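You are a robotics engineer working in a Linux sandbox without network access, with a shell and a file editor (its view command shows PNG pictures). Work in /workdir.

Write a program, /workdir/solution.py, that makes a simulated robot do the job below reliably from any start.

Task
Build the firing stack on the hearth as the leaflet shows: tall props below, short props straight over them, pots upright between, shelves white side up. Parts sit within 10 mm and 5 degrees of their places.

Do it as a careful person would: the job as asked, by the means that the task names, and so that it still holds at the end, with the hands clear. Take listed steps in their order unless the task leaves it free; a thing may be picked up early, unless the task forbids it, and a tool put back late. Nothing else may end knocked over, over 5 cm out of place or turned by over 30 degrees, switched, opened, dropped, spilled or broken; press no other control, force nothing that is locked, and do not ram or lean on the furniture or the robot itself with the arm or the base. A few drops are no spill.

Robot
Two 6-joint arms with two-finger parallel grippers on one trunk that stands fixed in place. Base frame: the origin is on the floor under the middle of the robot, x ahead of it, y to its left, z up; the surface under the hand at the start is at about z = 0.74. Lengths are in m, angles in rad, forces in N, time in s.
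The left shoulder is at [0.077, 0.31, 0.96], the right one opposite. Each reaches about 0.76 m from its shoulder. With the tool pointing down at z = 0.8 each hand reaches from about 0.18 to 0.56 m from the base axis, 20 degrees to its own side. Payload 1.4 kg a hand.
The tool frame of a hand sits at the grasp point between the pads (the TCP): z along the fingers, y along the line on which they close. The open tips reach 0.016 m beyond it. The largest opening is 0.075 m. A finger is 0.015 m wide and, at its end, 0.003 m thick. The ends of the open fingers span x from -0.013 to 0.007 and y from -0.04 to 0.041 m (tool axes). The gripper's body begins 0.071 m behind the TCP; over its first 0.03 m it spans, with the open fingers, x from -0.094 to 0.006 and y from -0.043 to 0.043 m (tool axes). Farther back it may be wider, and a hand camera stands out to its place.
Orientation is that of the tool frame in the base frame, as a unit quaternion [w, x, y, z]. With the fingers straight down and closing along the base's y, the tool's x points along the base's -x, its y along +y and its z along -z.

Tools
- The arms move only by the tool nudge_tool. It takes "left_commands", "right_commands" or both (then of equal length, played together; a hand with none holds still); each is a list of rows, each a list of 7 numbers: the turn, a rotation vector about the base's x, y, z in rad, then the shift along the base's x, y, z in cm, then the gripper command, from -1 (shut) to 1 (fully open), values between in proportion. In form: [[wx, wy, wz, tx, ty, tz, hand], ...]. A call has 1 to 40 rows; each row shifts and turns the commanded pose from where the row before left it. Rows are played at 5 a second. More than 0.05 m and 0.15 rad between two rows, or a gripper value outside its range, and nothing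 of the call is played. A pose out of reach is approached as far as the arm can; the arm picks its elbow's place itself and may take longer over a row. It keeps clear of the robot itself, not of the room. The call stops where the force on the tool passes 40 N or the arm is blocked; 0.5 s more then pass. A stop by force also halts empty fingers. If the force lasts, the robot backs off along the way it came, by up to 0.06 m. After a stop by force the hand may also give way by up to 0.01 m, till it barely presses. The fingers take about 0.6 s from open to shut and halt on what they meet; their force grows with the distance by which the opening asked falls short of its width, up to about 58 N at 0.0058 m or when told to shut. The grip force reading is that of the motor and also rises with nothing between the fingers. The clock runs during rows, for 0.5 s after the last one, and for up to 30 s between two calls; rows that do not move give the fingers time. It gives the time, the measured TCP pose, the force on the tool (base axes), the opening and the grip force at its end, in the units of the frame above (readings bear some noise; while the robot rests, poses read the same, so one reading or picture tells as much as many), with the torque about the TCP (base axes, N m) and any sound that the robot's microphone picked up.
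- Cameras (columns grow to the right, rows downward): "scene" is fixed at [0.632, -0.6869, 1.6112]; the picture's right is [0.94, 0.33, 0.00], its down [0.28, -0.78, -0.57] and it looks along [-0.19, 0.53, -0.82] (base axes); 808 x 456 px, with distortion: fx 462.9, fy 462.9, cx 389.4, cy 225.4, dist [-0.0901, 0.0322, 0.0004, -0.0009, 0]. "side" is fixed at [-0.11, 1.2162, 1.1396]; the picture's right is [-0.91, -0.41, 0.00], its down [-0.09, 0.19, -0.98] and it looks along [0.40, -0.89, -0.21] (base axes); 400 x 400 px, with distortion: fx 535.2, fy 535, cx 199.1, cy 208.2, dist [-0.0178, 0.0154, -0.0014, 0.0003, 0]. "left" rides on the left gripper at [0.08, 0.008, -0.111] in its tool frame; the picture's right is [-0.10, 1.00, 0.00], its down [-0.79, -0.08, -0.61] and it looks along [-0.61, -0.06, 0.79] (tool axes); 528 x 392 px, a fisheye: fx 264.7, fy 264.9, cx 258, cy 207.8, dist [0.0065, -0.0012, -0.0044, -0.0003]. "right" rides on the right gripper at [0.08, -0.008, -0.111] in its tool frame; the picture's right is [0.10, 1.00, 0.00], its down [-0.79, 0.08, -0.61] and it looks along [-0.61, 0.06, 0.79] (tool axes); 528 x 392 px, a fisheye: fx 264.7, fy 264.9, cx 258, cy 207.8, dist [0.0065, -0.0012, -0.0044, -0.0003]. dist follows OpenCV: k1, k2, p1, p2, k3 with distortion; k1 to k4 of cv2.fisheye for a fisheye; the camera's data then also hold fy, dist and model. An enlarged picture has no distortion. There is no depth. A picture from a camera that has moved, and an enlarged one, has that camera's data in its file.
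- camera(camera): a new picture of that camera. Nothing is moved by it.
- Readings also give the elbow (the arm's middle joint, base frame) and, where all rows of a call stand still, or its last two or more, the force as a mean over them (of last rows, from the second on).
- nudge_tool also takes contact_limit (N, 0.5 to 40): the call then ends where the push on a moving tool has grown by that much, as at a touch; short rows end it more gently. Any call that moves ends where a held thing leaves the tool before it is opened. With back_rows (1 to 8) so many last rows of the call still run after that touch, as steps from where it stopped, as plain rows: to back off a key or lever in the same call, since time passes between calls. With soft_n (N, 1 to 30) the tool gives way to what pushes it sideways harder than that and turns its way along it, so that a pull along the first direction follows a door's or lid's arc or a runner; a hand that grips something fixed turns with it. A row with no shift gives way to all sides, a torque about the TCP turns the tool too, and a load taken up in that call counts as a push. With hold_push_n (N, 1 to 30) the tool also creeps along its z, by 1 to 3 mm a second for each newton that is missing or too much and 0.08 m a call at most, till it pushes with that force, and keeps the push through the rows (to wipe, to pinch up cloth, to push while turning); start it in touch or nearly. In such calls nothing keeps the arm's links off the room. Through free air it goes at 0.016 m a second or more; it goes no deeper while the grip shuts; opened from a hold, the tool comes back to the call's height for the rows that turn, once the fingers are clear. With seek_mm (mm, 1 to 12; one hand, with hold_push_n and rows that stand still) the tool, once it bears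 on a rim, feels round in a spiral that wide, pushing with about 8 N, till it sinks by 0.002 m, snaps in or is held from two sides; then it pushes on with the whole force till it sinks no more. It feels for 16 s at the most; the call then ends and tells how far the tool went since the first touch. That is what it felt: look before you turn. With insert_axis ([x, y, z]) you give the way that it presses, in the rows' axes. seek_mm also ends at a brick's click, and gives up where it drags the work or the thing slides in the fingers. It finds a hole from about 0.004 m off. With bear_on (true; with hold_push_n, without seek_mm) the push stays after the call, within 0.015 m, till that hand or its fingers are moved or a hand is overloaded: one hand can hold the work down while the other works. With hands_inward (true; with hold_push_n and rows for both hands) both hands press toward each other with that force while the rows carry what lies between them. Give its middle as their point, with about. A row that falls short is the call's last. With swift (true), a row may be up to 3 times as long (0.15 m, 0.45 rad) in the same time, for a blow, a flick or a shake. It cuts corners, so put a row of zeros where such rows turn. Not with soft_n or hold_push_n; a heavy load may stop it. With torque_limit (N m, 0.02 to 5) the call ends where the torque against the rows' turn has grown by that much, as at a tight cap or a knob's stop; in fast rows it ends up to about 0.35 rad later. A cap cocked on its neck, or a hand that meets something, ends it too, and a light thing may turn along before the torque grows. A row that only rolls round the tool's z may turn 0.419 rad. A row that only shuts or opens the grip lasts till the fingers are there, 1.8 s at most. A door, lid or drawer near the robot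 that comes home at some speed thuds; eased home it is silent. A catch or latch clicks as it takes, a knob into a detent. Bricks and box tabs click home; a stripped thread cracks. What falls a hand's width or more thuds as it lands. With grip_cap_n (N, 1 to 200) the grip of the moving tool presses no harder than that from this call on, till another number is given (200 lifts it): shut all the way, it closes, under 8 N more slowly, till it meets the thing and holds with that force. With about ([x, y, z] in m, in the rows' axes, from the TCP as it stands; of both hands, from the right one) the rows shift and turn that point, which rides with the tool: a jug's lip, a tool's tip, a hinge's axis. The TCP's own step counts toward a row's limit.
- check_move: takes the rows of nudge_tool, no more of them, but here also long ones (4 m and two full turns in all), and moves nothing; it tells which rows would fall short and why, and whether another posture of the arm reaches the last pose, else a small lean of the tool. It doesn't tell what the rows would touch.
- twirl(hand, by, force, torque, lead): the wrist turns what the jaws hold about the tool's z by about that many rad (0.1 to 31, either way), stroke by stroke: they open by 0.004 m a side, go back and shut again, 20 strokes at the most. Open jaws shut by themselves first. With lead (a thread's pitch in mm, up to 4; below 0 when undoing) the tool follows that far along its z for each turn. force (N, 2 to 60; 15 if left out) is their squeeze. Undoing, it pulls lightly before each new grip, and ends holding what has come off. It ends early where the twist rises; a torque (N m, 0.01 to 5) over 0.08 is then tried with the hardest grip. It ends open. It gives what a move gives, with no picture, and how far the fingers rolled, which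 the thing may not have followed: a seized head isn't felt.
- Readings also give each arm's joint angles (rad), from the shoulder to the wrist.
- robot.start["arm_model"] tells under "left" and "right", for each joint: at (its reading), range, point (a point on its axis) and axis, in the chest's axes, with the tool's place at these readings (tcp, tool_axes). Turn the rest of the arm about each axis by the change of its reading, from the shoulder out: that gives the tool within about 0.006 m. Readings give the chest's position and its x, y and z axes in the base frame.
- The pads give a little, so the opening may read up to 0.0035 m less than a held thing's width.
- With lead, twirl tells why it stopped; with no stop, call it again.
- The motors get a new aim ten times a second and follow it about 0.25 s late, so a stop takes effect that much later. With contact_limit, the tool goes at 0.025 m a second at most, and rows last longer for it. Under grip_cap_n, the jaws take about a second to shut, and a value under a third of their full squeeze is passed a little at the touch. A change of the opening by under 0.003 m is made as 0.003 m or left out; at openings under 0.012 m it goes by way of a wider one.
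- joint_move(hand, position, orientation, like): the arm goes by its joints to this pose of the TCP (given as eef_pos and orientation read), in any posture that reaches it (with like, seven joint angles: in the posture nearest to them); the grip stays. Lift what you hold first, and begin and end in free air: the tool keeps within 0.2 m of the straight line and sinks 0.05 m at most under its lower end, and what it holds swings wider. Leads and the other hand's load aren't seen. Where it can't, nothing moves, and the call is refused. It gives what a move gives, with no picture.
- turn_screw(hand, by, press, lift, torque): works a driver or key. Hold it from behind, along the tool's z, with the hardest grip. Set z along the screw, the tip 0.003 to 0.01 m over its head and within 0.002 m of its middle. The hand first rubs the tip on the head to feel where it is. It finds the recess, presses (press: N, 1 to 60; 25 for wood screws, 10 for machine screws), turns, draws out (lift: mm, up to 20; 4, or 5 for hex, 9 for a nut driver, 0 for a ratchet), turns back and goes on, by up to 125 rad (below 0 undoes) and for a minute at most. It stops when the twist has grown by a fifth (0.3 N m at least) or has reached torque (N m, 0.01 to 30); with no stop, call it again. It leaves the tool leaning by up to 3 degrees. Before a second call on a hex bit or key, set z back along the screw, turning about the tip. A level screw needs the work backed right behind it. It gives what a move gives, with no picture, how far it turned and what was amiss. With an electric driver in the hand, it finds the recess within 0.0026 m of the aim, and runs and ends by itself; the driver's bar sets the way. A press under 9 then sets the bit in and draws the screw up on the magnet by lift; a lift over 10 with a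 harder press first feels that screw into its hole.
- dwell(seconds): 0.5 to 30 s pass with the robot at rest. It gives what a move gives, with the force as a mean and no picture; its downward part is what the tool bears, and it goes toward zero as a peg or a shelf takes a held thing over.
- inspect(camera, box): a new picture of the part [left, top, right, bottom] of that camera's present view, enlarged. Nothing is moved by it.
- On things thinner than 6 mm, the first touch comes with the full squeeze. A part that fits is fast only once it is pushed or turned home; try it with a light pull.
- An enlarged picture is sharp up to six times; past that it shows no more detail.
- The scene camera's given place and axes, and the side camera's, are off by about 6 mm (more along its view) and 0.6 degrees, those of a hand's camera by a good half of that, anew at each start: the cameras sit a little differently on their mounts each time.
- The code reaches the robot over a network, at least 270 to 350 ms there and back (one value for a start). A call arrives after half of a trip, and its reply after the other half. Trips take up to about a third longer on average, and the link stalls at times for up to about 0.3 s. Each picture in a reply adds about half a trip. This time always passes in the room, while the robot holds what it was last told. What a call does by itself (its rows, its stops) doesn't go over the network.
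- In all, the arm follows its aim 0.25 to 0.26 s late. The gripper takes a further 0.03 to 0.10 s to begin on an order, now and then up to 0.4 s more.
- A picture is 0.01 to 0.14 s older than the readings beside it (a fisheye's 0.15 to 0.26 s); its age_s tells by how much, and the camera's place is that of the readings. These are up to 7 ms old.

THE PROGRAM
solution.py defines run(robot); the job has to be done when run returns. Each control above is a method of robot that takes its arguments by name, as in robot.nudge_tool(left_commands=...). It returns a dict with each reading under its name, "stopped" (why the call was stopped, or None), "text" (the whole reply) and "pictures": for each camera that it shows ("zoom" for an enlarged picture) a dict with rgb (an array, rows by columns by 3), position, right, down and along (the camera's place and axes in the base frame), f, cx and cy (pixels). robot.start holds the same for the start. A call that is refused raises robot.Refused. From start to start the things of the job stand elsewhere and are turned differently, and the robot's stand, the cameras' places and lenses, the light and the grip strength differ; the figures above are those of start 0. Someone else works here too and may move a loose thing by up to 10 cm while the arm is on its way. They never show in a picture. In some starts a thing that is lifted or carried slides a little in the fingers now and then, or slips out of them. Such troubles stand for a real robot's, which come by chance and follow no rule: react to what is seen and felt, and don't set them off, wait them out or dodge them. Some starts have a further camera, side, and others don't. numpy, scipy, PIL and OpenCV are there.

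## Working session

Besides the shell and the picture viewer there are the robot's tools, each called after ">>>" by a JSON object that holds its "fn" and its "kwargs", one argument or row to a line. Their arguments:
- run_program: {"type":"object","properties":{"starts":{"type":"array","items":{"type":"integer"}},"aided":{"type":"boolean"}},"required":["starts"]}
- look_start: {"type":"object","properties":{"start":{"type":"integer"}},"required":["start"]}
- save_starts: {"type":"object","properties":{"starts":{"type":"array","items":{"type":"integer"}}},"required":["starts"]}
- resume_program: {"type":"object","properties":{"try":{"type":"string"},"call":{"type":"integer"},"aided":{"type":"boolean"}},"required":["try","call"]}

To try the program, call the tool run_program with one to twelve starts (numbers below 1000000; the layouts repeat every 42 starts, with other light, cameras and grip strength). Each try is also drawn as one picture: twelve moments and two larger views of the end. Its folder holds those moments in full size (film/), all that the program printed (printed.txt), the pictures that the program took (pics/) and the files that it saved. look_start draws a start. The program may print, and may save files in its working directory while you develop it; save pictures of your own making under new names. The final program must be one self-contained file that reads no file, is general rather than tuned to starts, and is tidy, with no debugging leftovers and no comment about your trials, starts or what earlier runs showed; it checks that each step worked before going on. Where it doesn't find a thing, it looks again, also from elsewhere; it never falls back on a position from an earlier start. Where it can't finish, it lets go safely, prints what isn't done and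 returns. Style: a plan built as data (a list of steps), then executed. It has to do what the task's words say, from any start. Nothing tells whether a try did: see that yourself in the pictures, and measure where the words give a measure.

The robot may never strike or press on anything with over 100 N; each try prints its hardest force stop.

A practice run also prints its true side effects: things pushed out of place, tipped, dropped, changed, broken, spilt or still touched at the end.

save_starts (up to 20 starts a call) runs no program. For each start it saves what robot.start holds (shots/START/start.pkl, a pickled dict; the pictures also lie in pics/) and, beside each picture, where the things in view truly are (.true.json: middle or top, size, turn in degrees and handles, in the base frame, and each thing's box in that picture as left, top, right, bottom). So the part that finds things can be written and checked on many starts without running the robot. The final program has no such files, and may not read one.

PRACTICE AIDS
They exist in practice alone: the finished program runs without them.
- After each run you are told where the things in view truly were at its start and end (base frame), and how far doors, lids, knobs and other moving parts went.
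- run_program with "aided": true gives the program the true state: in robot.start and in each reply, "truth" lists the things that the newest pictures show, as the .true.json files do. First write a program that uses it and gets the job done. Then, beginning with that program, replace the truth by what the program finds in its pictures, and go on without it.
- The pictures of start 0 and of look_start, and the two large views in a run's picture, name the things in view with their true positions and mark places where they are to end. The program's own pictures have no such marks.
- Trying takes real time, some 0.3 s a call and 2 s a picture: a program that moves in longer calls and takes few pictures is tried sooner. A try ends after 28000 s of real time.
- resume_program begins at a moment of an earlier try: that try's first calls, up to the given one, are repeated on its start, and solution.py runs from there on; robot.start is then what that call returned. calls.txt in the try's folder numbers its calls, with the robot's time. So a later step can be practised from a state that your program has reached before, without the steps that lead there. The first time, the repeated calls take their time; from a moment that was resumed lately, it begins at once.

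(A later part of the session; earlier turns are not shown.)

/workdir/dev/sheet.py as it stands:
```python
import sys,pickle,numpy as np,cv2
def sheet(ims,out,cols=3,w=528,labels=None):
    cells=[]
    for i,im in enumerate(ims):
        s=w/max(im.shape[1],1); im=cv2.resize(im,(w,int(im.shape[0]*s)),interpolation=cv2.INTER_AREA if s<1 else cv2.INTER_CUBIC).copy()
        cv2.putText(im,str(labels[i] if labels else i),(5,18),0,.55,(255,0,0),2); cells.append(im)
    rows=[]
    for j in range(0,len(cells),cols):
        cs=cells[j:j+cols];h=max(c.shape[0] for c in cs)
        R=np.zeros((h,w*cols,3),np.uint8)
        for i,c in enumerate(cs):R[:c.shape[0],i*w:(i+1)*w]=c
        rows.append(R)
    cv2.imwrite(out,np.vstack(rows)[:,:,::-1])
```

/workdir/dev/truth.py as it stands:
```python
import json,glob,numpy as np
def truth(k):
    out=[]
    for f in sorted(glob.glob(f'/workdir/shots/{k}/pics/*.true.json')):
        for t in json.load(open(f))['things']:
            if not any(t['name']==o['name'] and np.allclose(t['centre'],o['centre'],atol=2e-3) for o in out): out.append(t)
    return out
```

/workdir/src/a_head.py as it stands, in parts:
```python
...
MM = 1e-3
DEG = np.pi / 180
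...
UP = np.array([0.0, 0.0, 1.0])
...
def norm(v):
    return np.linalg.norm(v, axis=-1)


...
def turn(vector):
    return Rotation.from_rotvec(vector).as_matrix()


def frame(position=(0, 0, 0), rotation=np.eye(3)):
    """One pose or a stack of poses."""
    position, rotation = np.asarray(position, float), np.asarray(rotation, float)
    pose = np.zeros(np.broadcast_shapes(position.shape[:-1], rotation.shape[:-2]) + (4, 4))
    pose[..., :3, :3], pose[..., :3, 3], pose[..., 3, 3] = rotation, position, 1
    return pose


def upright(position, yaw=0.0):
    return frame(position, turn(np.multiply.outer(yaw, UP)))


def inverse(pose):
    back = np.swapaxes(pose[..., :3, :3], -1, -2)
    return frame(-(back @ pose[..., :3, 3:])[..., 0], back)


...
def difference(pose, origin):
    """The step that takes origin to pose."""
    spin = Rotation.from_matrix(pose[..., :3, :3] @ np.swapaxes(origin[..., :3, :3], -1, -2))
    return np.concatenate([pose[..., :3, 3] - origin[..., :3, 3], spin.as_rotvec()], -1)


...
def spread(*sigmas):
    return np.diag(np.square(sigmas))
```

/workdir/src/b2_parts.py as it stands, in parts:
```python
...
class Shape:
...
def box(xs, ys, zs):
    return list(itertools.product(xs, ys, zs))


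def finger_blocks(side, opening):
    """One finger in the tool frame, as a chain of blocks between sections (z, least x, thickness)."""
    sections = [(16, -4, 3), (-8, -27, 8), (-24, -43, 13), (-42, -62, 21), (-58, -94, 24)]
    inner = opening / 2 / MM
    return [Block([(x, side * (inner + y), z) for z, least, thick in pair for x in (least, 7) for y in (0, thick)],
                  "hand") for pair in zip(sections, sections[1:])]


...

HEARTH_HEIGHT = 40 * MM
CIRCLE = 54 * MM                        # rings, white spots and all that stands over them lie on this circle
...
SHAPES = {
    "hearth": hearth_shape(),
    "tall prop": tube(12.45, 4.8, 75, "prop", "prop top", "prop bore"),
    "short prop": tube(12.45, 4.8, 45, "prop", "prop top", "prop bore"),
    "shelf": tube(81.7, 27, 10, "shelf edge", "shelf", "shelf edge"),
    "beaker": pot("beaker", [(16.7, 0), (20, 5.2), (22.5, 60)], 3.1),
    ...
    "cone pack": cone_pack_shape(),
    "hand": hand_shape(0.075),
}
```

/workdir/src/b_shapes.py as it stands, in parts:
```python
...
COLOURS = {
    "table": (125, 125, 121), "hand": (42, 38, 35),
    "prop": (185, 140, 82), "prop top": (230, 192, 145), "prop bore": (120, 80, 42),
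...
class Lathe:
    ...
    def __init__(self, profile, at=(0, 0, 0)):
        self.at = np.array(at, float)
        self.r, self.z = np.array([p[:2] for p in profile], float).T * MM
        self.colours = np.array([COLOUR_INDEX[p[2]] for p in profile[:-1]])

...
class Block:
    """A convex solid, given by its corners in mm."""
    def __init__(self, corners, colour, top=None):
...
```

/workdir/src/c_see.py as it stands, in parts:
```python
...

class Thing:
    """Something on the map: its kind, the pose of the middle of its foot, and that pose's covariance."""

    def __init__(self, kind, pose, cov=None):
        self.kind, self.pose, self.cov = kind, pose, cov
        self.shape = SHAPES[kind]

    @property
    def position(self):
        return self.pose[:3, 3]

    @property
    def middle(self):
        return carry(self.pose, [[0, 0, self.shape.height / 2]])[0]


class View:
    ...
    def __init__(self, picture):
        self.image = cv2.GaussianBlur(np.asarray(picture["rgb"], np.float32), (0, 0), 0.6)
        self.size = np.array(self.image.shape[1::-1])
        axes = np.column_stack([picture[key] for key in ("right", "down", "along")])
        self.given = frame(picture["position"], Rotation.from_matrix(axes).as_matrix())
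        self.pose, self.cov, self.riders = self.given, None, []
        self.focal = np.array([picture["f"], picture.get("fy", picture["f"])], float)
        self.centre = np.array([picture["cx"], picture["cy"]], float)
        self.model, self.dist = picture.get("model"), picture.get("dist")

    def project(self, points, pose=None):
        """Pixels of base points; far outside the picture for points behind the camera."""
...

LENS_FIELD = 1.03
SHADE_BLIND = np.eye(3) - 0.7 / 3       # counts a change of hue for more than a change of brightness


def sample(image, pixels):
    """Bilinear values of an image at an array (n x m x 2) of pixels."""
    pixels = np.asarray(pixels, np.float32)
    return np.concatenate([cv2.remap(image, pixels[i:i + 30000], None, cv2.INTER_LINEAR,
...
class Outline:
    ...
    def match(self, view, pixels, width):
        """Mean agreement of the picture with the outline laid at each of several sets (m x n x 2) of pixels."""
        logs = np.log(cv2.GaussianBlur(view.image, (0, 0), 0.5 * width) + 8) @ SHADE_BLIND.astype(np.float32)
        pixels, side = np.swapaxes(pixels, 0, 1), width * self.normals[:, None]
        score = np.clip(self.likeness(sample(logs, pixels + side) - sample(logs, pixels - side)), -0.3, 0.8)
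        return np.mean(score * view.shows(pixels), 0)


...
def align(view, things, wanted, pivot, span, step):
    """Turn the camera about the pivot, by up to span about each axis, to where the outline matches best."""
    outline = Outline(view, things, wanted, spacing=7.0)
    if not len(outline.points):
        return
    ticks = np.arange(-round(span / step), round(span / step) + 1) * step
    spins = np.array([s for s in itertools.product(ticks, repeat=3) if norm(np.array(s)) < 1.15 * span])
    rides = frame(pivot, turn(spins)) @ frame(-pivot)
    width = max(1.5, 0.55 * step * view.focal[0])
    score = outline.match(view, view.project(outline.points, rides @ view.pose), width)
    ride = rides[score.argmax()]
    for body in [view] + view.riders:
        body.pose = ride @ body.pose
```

```bash
cd /workdir && head -50 runs/009_start0/printed.txt | cut -c1-150
```

```text
go  err [-3.6  0.2  0.4 -3.4  4.9 -4.6] lag [ 3.6 -0.2 -0.4  3.4 -4.9  4.6] jl [-1.2  9.9 -9.7 -4.4  5.5  4.3] [0.0, 1.2, 0.3] 2.7
dw  err [-3.6  0.1  0.4 -3.4  4.9 -4.6] lag [ 3.6 -0.1 -0.4  3.4 -4.9  4.6] jl [-0.9  9.8 -9.6 -4.4  5.4  4. ] [-0.9, 0.7, 0.0] 5.6
fix err [ 0.7  0.2 -0.3 -2.3 -1.   1.7] lag [ 2.9 -0.3 -0.1  5.6 -3.8  2.9] jl [-2.8  8.3 -9.3 -1.9  7.5  3.6] [-1.6, -0.3, -0.4] 6.8
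fix err [ 0.7  0.7 -0.1  5.9 -3.   0.9] lag [ 2.2 -1.   0.  -0.3 -0.8  2. ] jl [-1.9  7.9 -9.4  0.8  1.   3.8] [1.3, 1.3, -0.1] 8.1
fix err [ 1.3  0.6  0.8  5.9 -1.   0.9] lag [ 0.9 -1.6 -0.8 -6.2  0.2  1.1] jl [-1.2  4.3 -1.8 -2.9 -5.3  4. ] [-0.7, 0.0, -0.5] 9.3
fix err [ 1.   0.1 -1.5 -0.3 -3.3  2. ] lag [-0.1 -1.7  0.7 -5.9  3.5 -0.9] jl [-1.8  2.3 -5.9  6.4 -5.9  2.7] [1.3, -0.8, -0.7] 10.6
dn  err [ 1.2  0.2  0.  -0.3 -5.3  2. ] lag [-0.3 -1.8 -0.8 -5.9  5.5 -0.9] jl [-2.   4.6 -2.9  2.9 -6.1  3. ] [0.3, -0.5, -0.3] 11.8
dn  err [ 0.8 -0.1  0.6 -0.3 -5.3  2. ] lag [ 0.1 -1.5 -1.4 -5.9  5.5 -0.9] jl [-0.9  6.5 -2.6  0.8 -6.4  2. ] [0.1, -0.1, 0.3] 13.1
dn  err [ 0.6  0.2  0.2 -2.3 -5.3  1.7] lag [ 0.3 -1.8 -1.  -4.   5.5 -0.6] jl [-2.7  7.3 -5.3  3.  -3.9  3.4] [-2.0, 0.3, -1.5] 14.3
dn  err [ 1.1 -0.4  1.3 -0.3 -3.3  2. ] lag [-0.2 -1.2 -2.1 -5.9  3.5 -0.9] jl [-0.3  4.3  3.1 -4.7 -6.3  1.3] [1.3, 0.6, 0.4] 15.6
dn  err [ 1.3 -0.1  1.5 -0.3 -3.3  2. ] lag [-0.4 -1.5 -2.3 -5.9  3.5 -0.9] jl [-1.3  4.1  4.2 -5.6 -6.   2.3] [0.2, -0.2, 0.4] 16.8
up  err [-0.4  0.  -2.3  2.   4.9  0.3] lag [ 1.3 -1.6  1.5 -8.2 -4.7  0.8] jl [-0.4 -0.9 -4.4 -0.4 -6.8  3.3] [0.2, -0.1, -0.1] 18.0
up  err [ 0.3 -0.4 -3.  -0.3  6.9  2. ] lag [ 0.6 -1.2  2.2 -5.9 -6.7 -0.9] jl [-0.8 -5.7 -1.3 -0.5 -4.7  1.3] [0.0, 0.8, -0.4] 19.3
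up  err [ 0.9 -0.7 -3.1 -0.3  4.9  2. ] lag [ 0.  -0.9  2.3 -5.9 -4.7 -0.9] jl [ 0.  -6.3 -1.1  1.9 -5.2  0.6] [-0.1, 0.1, 0.2] 20.5
y+  err [ 1.2 -1.3 -2.3 -0.6  2.9  4. ] lag [-0.3 -0.3  1.5 -5.6 -2.7 -2.9] jl [ 1.7 -5.3  0.7  1.  -6.3 -2.8] [0.3, -0.7, 0.4] 21.8
y+  err [ 1.2 -1.8 -2.3 -0.9  2.9  5.9] lag [-0.3  0.2  1.5 -5.3 -2.7 -4.8] jl [ 3.  -5.6  1.   0.8 -7.  -6.1] [-0.3, 1.1, 0.1] 23.0
y+  err [ 1.2 -2.  -2.2 -0.6  2.9  4. ] lag [-0.3  0.4  1.4 -5.6 -2.7 -2.9] jl [ 3.7 -5.6  1.5  0.5 -6.9 -4.8] [0.3, 0.0, 0.6] 24.3
y+  err [ 1.4 -2.2 -2.3 -0.6  2.9  4. ] lag [-0.5  0.6  1.5 -5.6 -2.7 -2.9] jl [ 4.3 -6.5  2.2  0.7 -7.  -5.3] [0.6, 0.3, 0.0] 25.5
y-  err [ 1.3 -1.2 -2.2 -0.6  2.9  4. ] lag [-0.4 -0.4  1.4 -5.6 -2.7 -2.9] jl [ 1.4 -5.5  1.4  0.6 -6.2 -2.5] [1.1, 0.7, 0.3] 26.9
y-  err [ 1.3 -0.6 -2.2 -0.6  2.9  4. ] lag [-0.4 -1.   1.4 -5.6 -2.7 -2.9] jl [-0.4 -5.2  1.   0.7 -5.7 -0.8] [-0.7, -1.0, 0.4] 28.2
y-  err [ 1.2 -0.3 -2.  -0.3  2.9  2. ] lag [-0.3 -1.3  1.2 -5.9 -2.7 -0.9] jl [-1.1 -4.5  0.9  0.1 -5.2  1.8] [0.6, 0.4, -0.2] 29.4
y-  err [ 0.8 -0.2 -2.3 -0.3  2.9  2. ] lag [ 0.1 -1.4  1.5 -5.9 -2.7 -0.9] jl [-1.3 -3.3 -1.8  1.6 -5.1  1.9] [-0.3, 0.1, -0.8] 30.7
y-  err [ 0.7  0.1 -2.1 -0.3  2.9  2. ] lag [ 0.2 -1.7  1.3 -5.9 -2.7 -0.9] jl [-2.1 -2.5 -1.8  0.9 -4.9  2.7] [-0.1, -0.2, -1.0] 31.9
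go  err [-0.2 -0.9  4.  -6.6  9.3  0.6] lag [  0.4  -0.8  -2.7   0.8 -10.9  -3.2] jl [ -2.6  -3.9  21.4 -27.5   3.8  -3.3] [-4.2, 2.1, -0.3] 34.6
dw  err [ 1.9 -1.4  5.2 -9.  -1.3 -2. ] lag [-1.7 -0.3 -3.9  3.2 -0.3 -0.6] jl [ -3.   -2.5  19.6 -16.1   3.8   0.2] [0.0, -0.6, 1.5] 37.4
fix err [-0.1  0.  -0.3  1.   2.2  1. ] lag [-1.6 -0.3 -3.6  2.2 -2.5 -1.7] jl [ -2.8  -4.1  22.  -19.4   3.1  -0.8] [3.0, -1.2, 0.5] 38.6
fix err [-0.1  0.2 -0.7  1.   2.2  1. ] lag [-1.5 -0.5 -2.9  1.2 -4.6 -2.7] jl [ -2.9  -6.   23.3 -21.2   2.6  -1.5] [-0.1, 0.2, 0.0] 39.9
fix err [-0.1  0.2 -0.7  2.9  2.   1.6] lag [-1.4 -0.7 -2.2 -1.6 -6.6 -4.3] jl [ -2.4  -8.5  25.8 -24.2  -0.1  -2.2] [1.2, 0.9, -0.2] 41.1
fix err [-0.2  0.7 -3.4 -0.  -0.2 -3.5] lag [-1.2 -1.4  1.2 -1.6 -6.4 -0.8] jl [-4.  -8.7 12.2 -9.7  2.7  2.1] [0.2, 0.9, 0.8] 42.4
dn  err [-0.6  0.9 -2.9  1.9 -0.4 -2.9] lag [-0.8 -1.6  0.7 -3.5 -6.2 -1.4] jl [ -3.4  -7.   11.4 -11.3   0.5   2.1] [0.2, 0.6, -0.4] 43.6
dn  err [-0.2  0.6 -1.3 -0.4 -4.1 -3.4] lag [-1.2 -1.3 -0.9 -1.2 -2.6 -0.9] jl [-3.4 -4.  11.3 -9.9  1.3  2.1] [0.2, -0.4, -0.9] 44.9
dn  err [-1.4  0.9 -1.4 -0.2 -2.2 -3.4] lag [ 0.  -1.6 -0.8 -1.4 -4.5 -0.9] jl [-3.2 -0.5  5.9 -9.9  1.7  1.7] [-0.3, -0.1, -0.6] 46.2
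dn  err [-0.5  0.   1.2 -2.1 -8.3 -5.9] lag [-0.9 -0.7 -3.4  0.5  1.7  1.6] jl [-2.3  2.6  8.7 -9.1  2.   3.4] [0.0, 0.2, 0.1] 47.4
dn  err [  0.5  -0.2   3.   -5.1 -12.5  -4.7] lag [-1.9 -0.5 -5.2  3.5  5.8  0.4] jl [-2.9  4.3 11.2 -8.5  2.6  2.3] [0.0, 0.7, 0.8] 48.7
up  err [-0.8 -0.1 -2.5 -0.6 -6.5 -3.5] lag [-0.6 -0.6  0.3 -1.  -0.1 -0.8] jl [-1.3 -1.9  2.1 -0.5 -0.4  0.9] [0.2, 0.7, -0.1] 50.0
up  err [-1.4  0.3 -5.2  0.6 -0.3 -5.4] lag [ 0.  -1.   3.  -2.2 -6.3  1.1] jl [-2.2 -6.4  1.1 -1.1  2.3  2.5] [-1.0, 0.4, -0.3] 51.2
up  err [-1.4 -0.1 -5.   2.7  2.  -4.7] lag [ 0.  -0.6  2.8 -4.4 -8.6  0.4] jl [-1.  -9.4  8.  -8.1  0.3  1.5] [0.0, 0.0, -0.1] 52.5
y+  err [-1.3 -1.  -4.4  0.6 -0.3 -5.4] lag [-0.1  0.3  2.2 -2.2 -6.3  1.1] jl [ 0.2 -8.3  7.4 -5.8  0.9  0.5] [1.6, -1.1, 0.1] 53.7
y+  err [-1.  -1.4 -4.5  1.9 -0.4 -2.9] lag [-0.4  0.7  2.3 -3.5 -6.2 -1.4] jl [  1.5 -10.7  11.2  -7.8  -2.2  -2. ] [0.5, 0.2, -0.1] 55.0
y+  err [-0.6 -1.6 -4.2  1.9 -0.4 -2.9] lag [-0.8  0.9  2.  -3.5 -6.2 -1.4] jl [  1.5 -12.3  15.  -10.   -2.3  -2. ] [0.8, 0.2, -0.1] 56.2
y+  err [-0.2 -1.8 -4.4  1.9 -0.4 -2.9] lag [-1.2  1.1  2.2 -3.5 -6.2 -1.4] jl [  1.6 -14.3  17.5 -10.5  -2.3  -2. ] [1.5, -0.3, -0.3] 57.4
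y-  err [-1.1 -1.2 -3.7  0.4 -2.2 -5.3] lag [-0.3  0.5  1.5 -2.  -4.4  1. ] jl [ 0.6 -7.2  7.8 -5.3  0.1  0.4] [0.3, 0.1, -0.1] 58.7
y-  err [-1.4 -0.9 -4.   0.4 -2.2 -5.3] lag [ 0.   0.2  1.8 -2.  -4.4  1. ] jl [ 0.3 -5.8  4.3 -3.2  0.3  0.7] [0.7, -0.1, -0.1] 59.9
y-  err [-1.2  0.1 -3.8  0.4 -2.2 -5.3] lag [-0.2 -0.8  1.6 -2.  -4.4  1. ] jl [-1.8 -4.7  3.2 -3.   1.5  2.4] [-0.6, 1.5, -0.1] 61.2
y-  err [-0.3  0.1 -2.4  0.5 -6.7 -7.3] lag [-1.1 -0.8  0.2 -2.2  0.1  3. ] jl [-2.2 -3.4  5.  -1.7  1.3  5.4] [-1.1, -0.6, 0.4] 62.4
y-  err [-0.5  0.7 -2.5  0.5 -6.7 -7.3] lag [-0.9 -1.4  0.3 -2.2  0.1  3. ] jl [-3.2 -1.7  1.7 -0.1  1.8  6.3] [0.3, 0.8, 0.7] 63.7
go  err [ 0.5 -2.1 -1.6  5.7 -3.  -2. ] lag [-1.4  0.7  1.9 -5.8  2.4  5.6] jl [ 6.4 -5.1 -1.8  9.5 -5.8 -0.2] [1.0, -0.2, 0.1] 66.7
dw  err [ 0.4 -2.1 -1.6  5.7 -3.  -2. ] lag [-1.3  0.7  1.9 -5.8  2.4  5.6] jl [ 6.4 -4.7 -2.2  9.6 -5.7 -0.2] [1.7, -0.1, -0.5] 69.6
fix err [-3.  -0.3 -0.5 -0.8  9.6  8.3] lag [ 1.7  1.   2.4 -5.  -7.2 -2.6] jl [ 6.  -2.6 -7.3  2.6 -6.1 -8.2] [-0.9, 0.2, -0.6] 70.8
fix err [ 0.1 -0.4  1.4  0.6 -0.4 -0.2] lag [ 1.6  1.4  1.  -5.6 -6.7 -2.5] jl [ 7.8 -0.8 -3.3 -2.8 -6.9 -9.7] [-1.0, -0.3, -0.6] 72.1
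```

```bash
cd /workdir && python3 - <<'E'
import re
p='src/b2_parts.py';s=open(p).read()
a=s.index('def finger_blocks');b=s.index('HEARTH_HEIGHT =')
s=s[:a]+'''# Sections of a finger in the tool frame (mm): z, least x, thickness, set-back of the inner face.
FINGER = np.array([(16.6, -3.4, 2.5, 0), (10, -10.4, 3.8, 0), (-8, -25.6, 6.7, 0.3), (-24, -40, 13, 1.4),
                   (-42, -56, 20.6, 1.8), (-58, -94, 24, 1.8)])
FINGER_EDGE = 7.0
FULL_OPENING = 75.2 * MM


def hand_shape(opening, whole=True):
    """The two fingers; unless whole, only their front parts, whose edges are sharp enough to measure by."""
    inner, sections = opening / 2 / MM, FINGER if whole else FINGER[:-1]
    blocks = [Block([(x, side * (inner + y), z) for z, least, thick, back in pair for x, y in
                     ((least, back), (least, back + thick / 2), (FINGER_EDGE, back), (FINGER_EDGE, thick))], "hand")
              for side in (-1, 1) for pair in zip(sections, sections[1:])]
    return Shape(blocks + [Block(box((-96, 8), (-62, 62), (-92, -56)), "hand")] * whole, 0.16, 0.0)


'''+s[b:]
s=s.replace('''    "hand": hand_shape(0.075),
''','''    "leaflet": Shape([Block([(x, y, z) for y in (-220, 220) for x, z in ((0, 0), (154, 246), (157, 244), (3, 0))],
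                            "paper")], 0.27, 0.246),
''')
open(p,'w').write(s)
p='src/b_shapes.py';s=open(p).read()
s=s.replace('"hand": (42, 38, 35),','"hand": (42, 38, 35), "paper": (205, 198, 182),')
open(p,'w').write(s)
p='src/c_see.py';s=open(p).read()
s=s.replace('''    def __init__(self, kind, pose, cov=None):
        self.kind, self.pose, self.cov = kind, pose, cov
        self.shape = SHAPES[kind]
''','''    def __init__(self, kind, pose, cov=FIXED, shape=None):
        self.kind, self.pose, self.cov = kind, pose, cov
        self.shape = shape or SHAPES[kind]
''')
s=s.replace('''class Thing:''','''FIXED = np.zeros((6, 6))
LENS_FIELD = 1.03
SHADE_BLIND = np.eye(3) - 0.7 / 3       # counts a change of hue for more than a change of brightness


class Thing:''',1)
s=s.replace('''

LENS_FIELD = 1.03
SHADE_BLIND = np.eye(3) - 0.7 / 3       # counts a change of hue for more than a change of brightness


def sample''','''
    def softened(self, width):
        """The logarithm of the picture, blurred for comparing colours that many pixels to each side of an edge."""
        if width not in self.blurs:
            logs = np.log(cv2.GaussianBlur(self.image, (0, 0), 0.5 * width) + 8)
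            self.blurs[width] = logs @ SHADE_BLIND.astype(np.float32)
        return self.blurs[width]


def sample''')
s=s.replace("self.pose, self.cov, self.riders = self.given, None, []","self.pose, self.cov, self.riders, self.blurs = self.given, FIXED, [], {}")
s=s.replace('''        logs = np.log(cv2.GaussianBlur(view.image, (0, 0), 0.5 * width) + 8) @ SHADE_BLIND.astype(np.float32)
''','''        width = max(1.5, round(2 * width) / 2)
        logs = view.softened(width)
''')
s=s.replace('''    width = max(1.5, 0.55 * step * view.focal[0])
    score = outline.match(view, view.project(outline.points, rides @ view.pose), width)
''','''    score = outline.match(view, view.project(outline.points, rides @ view.pose), 0.55 * step * view.focal[0])
''')
open(p,'w').write(s)
E
cat > src/d_arm.py <<'E'


# -------------------------------------------------------------------------------------- kinematics
# Joints are kept in one form for both arms: heading, shoulder, elbow, wrist pitch, wrist yaw, roll.

UPPER_ARM, FOREARM, FOREARM_BEND, WRIST, SHOULDER_OFFSET = 0.264, 0.2523, 0.2402, 0.074, 0.02
TOOL_OFFSET = np.array([0.044, 0.0, 0.1663])
TOOL_DOWN = np.diag([-1.0, 1.0, -1.0])
JOINT_LOW = np.array([-2.0, -1.536, 0.5, -1.536, -1.536, -2.059])
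JOINT_HIGH = np.array([2.0, 2.059, 3.054, 1.536, 1.536, 2.059])


def side_of(hand):
    return 1 if hand == "left" else -1


def shoulder_of(hand):
    return np.array([0.06, 0.3 * side_of(hand), 0.96])


def joints_from(reading, hand):
    q, side = reading[hand + "_joint angles"], side_of(hand)
    return np.array([-side * q[0], q[1], q[3], q[4], side * (q[5] - np.pi / 2), side * q[6]])


def tool_axes(yaw, pitch, roll=0.0):
    """The tool pointing down, then leant forward by pitch and headed to yaw; the camera trails it."""
    angles = np.stack(np.broadcast_arrays(yaw, -np.asarray(pitch), roll), -1)
    return Rotation.from_euler("ZYX", angles.reshape(-1, 3)).as_matrix().reshape(angles.shape + (3,)) @ TOOL_DOWN


def forward(hand, joints):
    """The tool's pose, and the places of shoulder, elbow, wrist pitch joint and wrist centre."""
    heading, shoulder, elbow, pitch, yaw, roll = np.moveaxis(np.asarray(joints), -1, 0)
    out = np.stack([np.cos(heading), np.sin(heading), 0 * heading], -1)
    places = [shoulder_of(hand) + SHOULDER_OFFSET * out]
    for length, angle in ((UPPER_ARM, shoulder), (FOREARM, shoulder + elbow - FOREARM_BEND),
                          (WRIST, shoulder + elbow + pitch)):
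        places.append(places[-1] + length * (np.sin(angle)[..., None] * out + np.cos(angle)[..., None] * UP))
    axes = tool_axes(heading, np.pi - shoulder - elbow - pitch, yaw) @ upright(0 * out, -roll)[..., :3, :3]
    return frame(places[-1] + axes @ TOOL_OFFSET, axes), np.stack(places, -2)


def solve(hand, pose):
    """Joints for a tool pose.  Where it is out of reach they lie beyond their limits."""
    axes = pose[..., :3, :3]
    centre = pose[..., :3, 3] - axes @ TOOL_OFFSET - shoulder_of(hand)
    heading = np.arctan2(centre[..., 1], centre[..., 0])
    local = upright(0 * centre, -heading)[..., :3, :3] @ axes
    lean = np.arctan2(local[..., 0, 2], local[..., 2, 2]) % (2 * np.pi)
    yaw = np.arcsin(np.clip(local[..., 1, 2], -1, 1))
    roll = np.arctan2(-local[..., 1, 0], local[..., 1, 1])
    out = norm(centre[..., :2]) - SHOULDER_OFFSET - WRIST * np.sin(lean)
    up = centre[..., 2] - WRIST * np.cos(lean)
    cosine = (out ** 2 + up ** 2 - UPPER_ARM ** 2 - FOREARM ** 2) / (2 * UPPER_ARM * FOREARM)
    bend = np.arccos(np.clip(cosine, -1, 1))
    shoulder = np.arctan2(out, up) - np.arctan2(FOREARM * np.sin(bend), UPPER_ARM + FOREARM * np.cos(bend))
    elbow = bend + FOREARM_BEND
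    return np.stack([heading, shoulder, elbow, lean - shoulder - elbow, yaw, roll], -1)


def room(joints):
    """How far the joints are from their nearest limit; the elbow's counts less, as it fades near full stretch."""
    return np.minimum((joints - JOINT_LOW) * [1, 1, 0.5, 1, 1, 1], JOINT_HIGH - joints).min(-1)


def levers(joints):
    """The lever (m) by which the hand's weight pulls on each joint."""
    _, shoulder, elbow, pitch, yaw, _ = np.moveaxis(joints, -1, 0)
    lean, hand = shoulder + elbow + pitch, 0.07
    on_pitch = (WRIST + hand * np.cos(yaw)) * np.sin(lean)
    on_elbow = on_pitch + FOREARM * np.sin(shoulder + elbow - FOREARM_BEND)
    on_shoulder = on_elbow + UPPER_ARM * np.sin(shoulder)
    return np.stack([0 * yaw, on_shoulder, on_elbow, on_pitch, hand * np.cos(lean) * np.sin(yaw), 0 * yaw], -1)
E
sed -i 's/np.asarray(yaw)/yaw/' src/d_arm.py
cat > dev/t11.py <<'E'
from lib import *
from scipy.optimize import least_squares
out=pickle.load(open('armdata.pkl','rb'))
for (k,h),D in out.items():
    J=np.array([d[0] for d in D]);C=np.array([d[1] for d in D]);G=np.array([d[3] for d in D]);T0=forward(h,J)[0];M=inverse(T0[0])@G[0]
    W=np.array([np.linalg.cholesky(np.linalg.inv(d[2]+spread(*[3e-4]*3,*[1e-3]*3))).T for d in D])
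    def pred(x):
        x=x.reshape(4,6);return frame(x[2,:3],turn(x[2,3:]))@forward(h,J+x[0]+x[1]*levers(J))[0]@M@frame(x[3,:3],turn(x[3,3:]))
    sg=np.r_[[.012,.012,.012,.05,.05,.05],[.1]*6,[.015]*3,[.005]*3,[.004]*3,[.01]*3]
    r=least_squares(lambda x:np.r_[(W@difference(C,pred(x))[:,:,None]).ravel(),x/sg],np.zeros(24),loss='soft_l1')
    e=difference(C@inverse(M),pred(r.x)@inverse(M));x=r.x.reshape(4,6)
    print(k,h,round(r.cost),'res',(np.median(abs(e),0)*1.48*[1e3,1e3,1e3,57,57,57]).round(2),'\n  off',(x[0]/DEG).round(2),'sag',x[1].round(3),'base',(x[2]*[1e3,1e3,1e3,57,57,57]).round(1),'cam',(x[3]*[1e3,1e3,1e3,57,57,57]).round(1))
E
cd dev && python3 t11.py; python3 -c "import scipy,numpy,cv2;print(scipy.__version__,numpy.__version__,cv2.__version__)"
```

```text
0 left 98 res [0.51 0.65 0.37 0.06 0.08 0.23] 
  off [ 0.01 -0.16  0.28 -2.32 -0.43  1.21] sag [-0.     0.032 -0.007  0.059  0.183  0.   ] base [ 5.8 -0.  -1.1 -0.1 -0.9 -0. ] cam [-0.   4.5 -1.7 -0.   0.3  0.2]
0 right 117 res [0.86 0.68 0.43 0.09 0.12 0.16] 
  off [-0.43 -0.11  0.66  3.31  1.72 -0.18] sag [ 0.     0.032 -0.03   0.095  0.096  0.   ] base [ 30.6 -10.1  -8.2  -0.5  -1.   -0. ] cam [ 1.3 -0.3  9.3  0.3  0.1  0. ]
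9 left 96 res [0.86 0.82 0.32 0.09 0.1  0.17] 
  off [ 0.56 -0.18  0.21 -4.78 -1.95  1.24] sag [-0.     0.026  0.009  0.036  0.181 -0.   ] base [-7.4  7.8  0.1  0.3 -0.6  0.1] cam [-1.1  2.  -4.5  0.   0.2  0.1]
9 right 90 res [0.51 0.69 0.44 0.08 0.1  0.14] 
  off [ 0.2  -0.7   0.52 -0.48 -1.01  1.29] sag [-0.     0.03  -0.019  0.064  0.119  0.   ] base [ 4.9  1.8 -1.8 -0.1 -0.4  0. ] cam [ 1.2  3.8  3.2 -0.2 -0.3 -0.4]
10 left 116 res [0.57 0.86 0.46 0.09 0.1  0.2 ] 
  off [ 0.02 -0.27 -0.16  4.09 -2.58  6.17] sag [-0.     0.035  0.01   0.061  0.207  0.   ] base [28.  13.6 -6.4  0.2 -0.7 -0. ] cam [-1.7  3.2  0.  -0.2 -0.1 -0.1]
10 right 122 res [0.46 1.29 0.95 0.08 0.09 0.18] 
  off [ 0.28 -0.7   1.06 -2.67 -1.51 -1.85] sag [ 0.     0.033 -0.024  0.059  0.048  0.   ] base [ 3.2  0.4 -0.8 -0.1 -0.7  0.1] cam [ 2.5  2.2 -9.8  0.1 -0.  -0.1]
1.16.1 2.3.5 4.12.0
```

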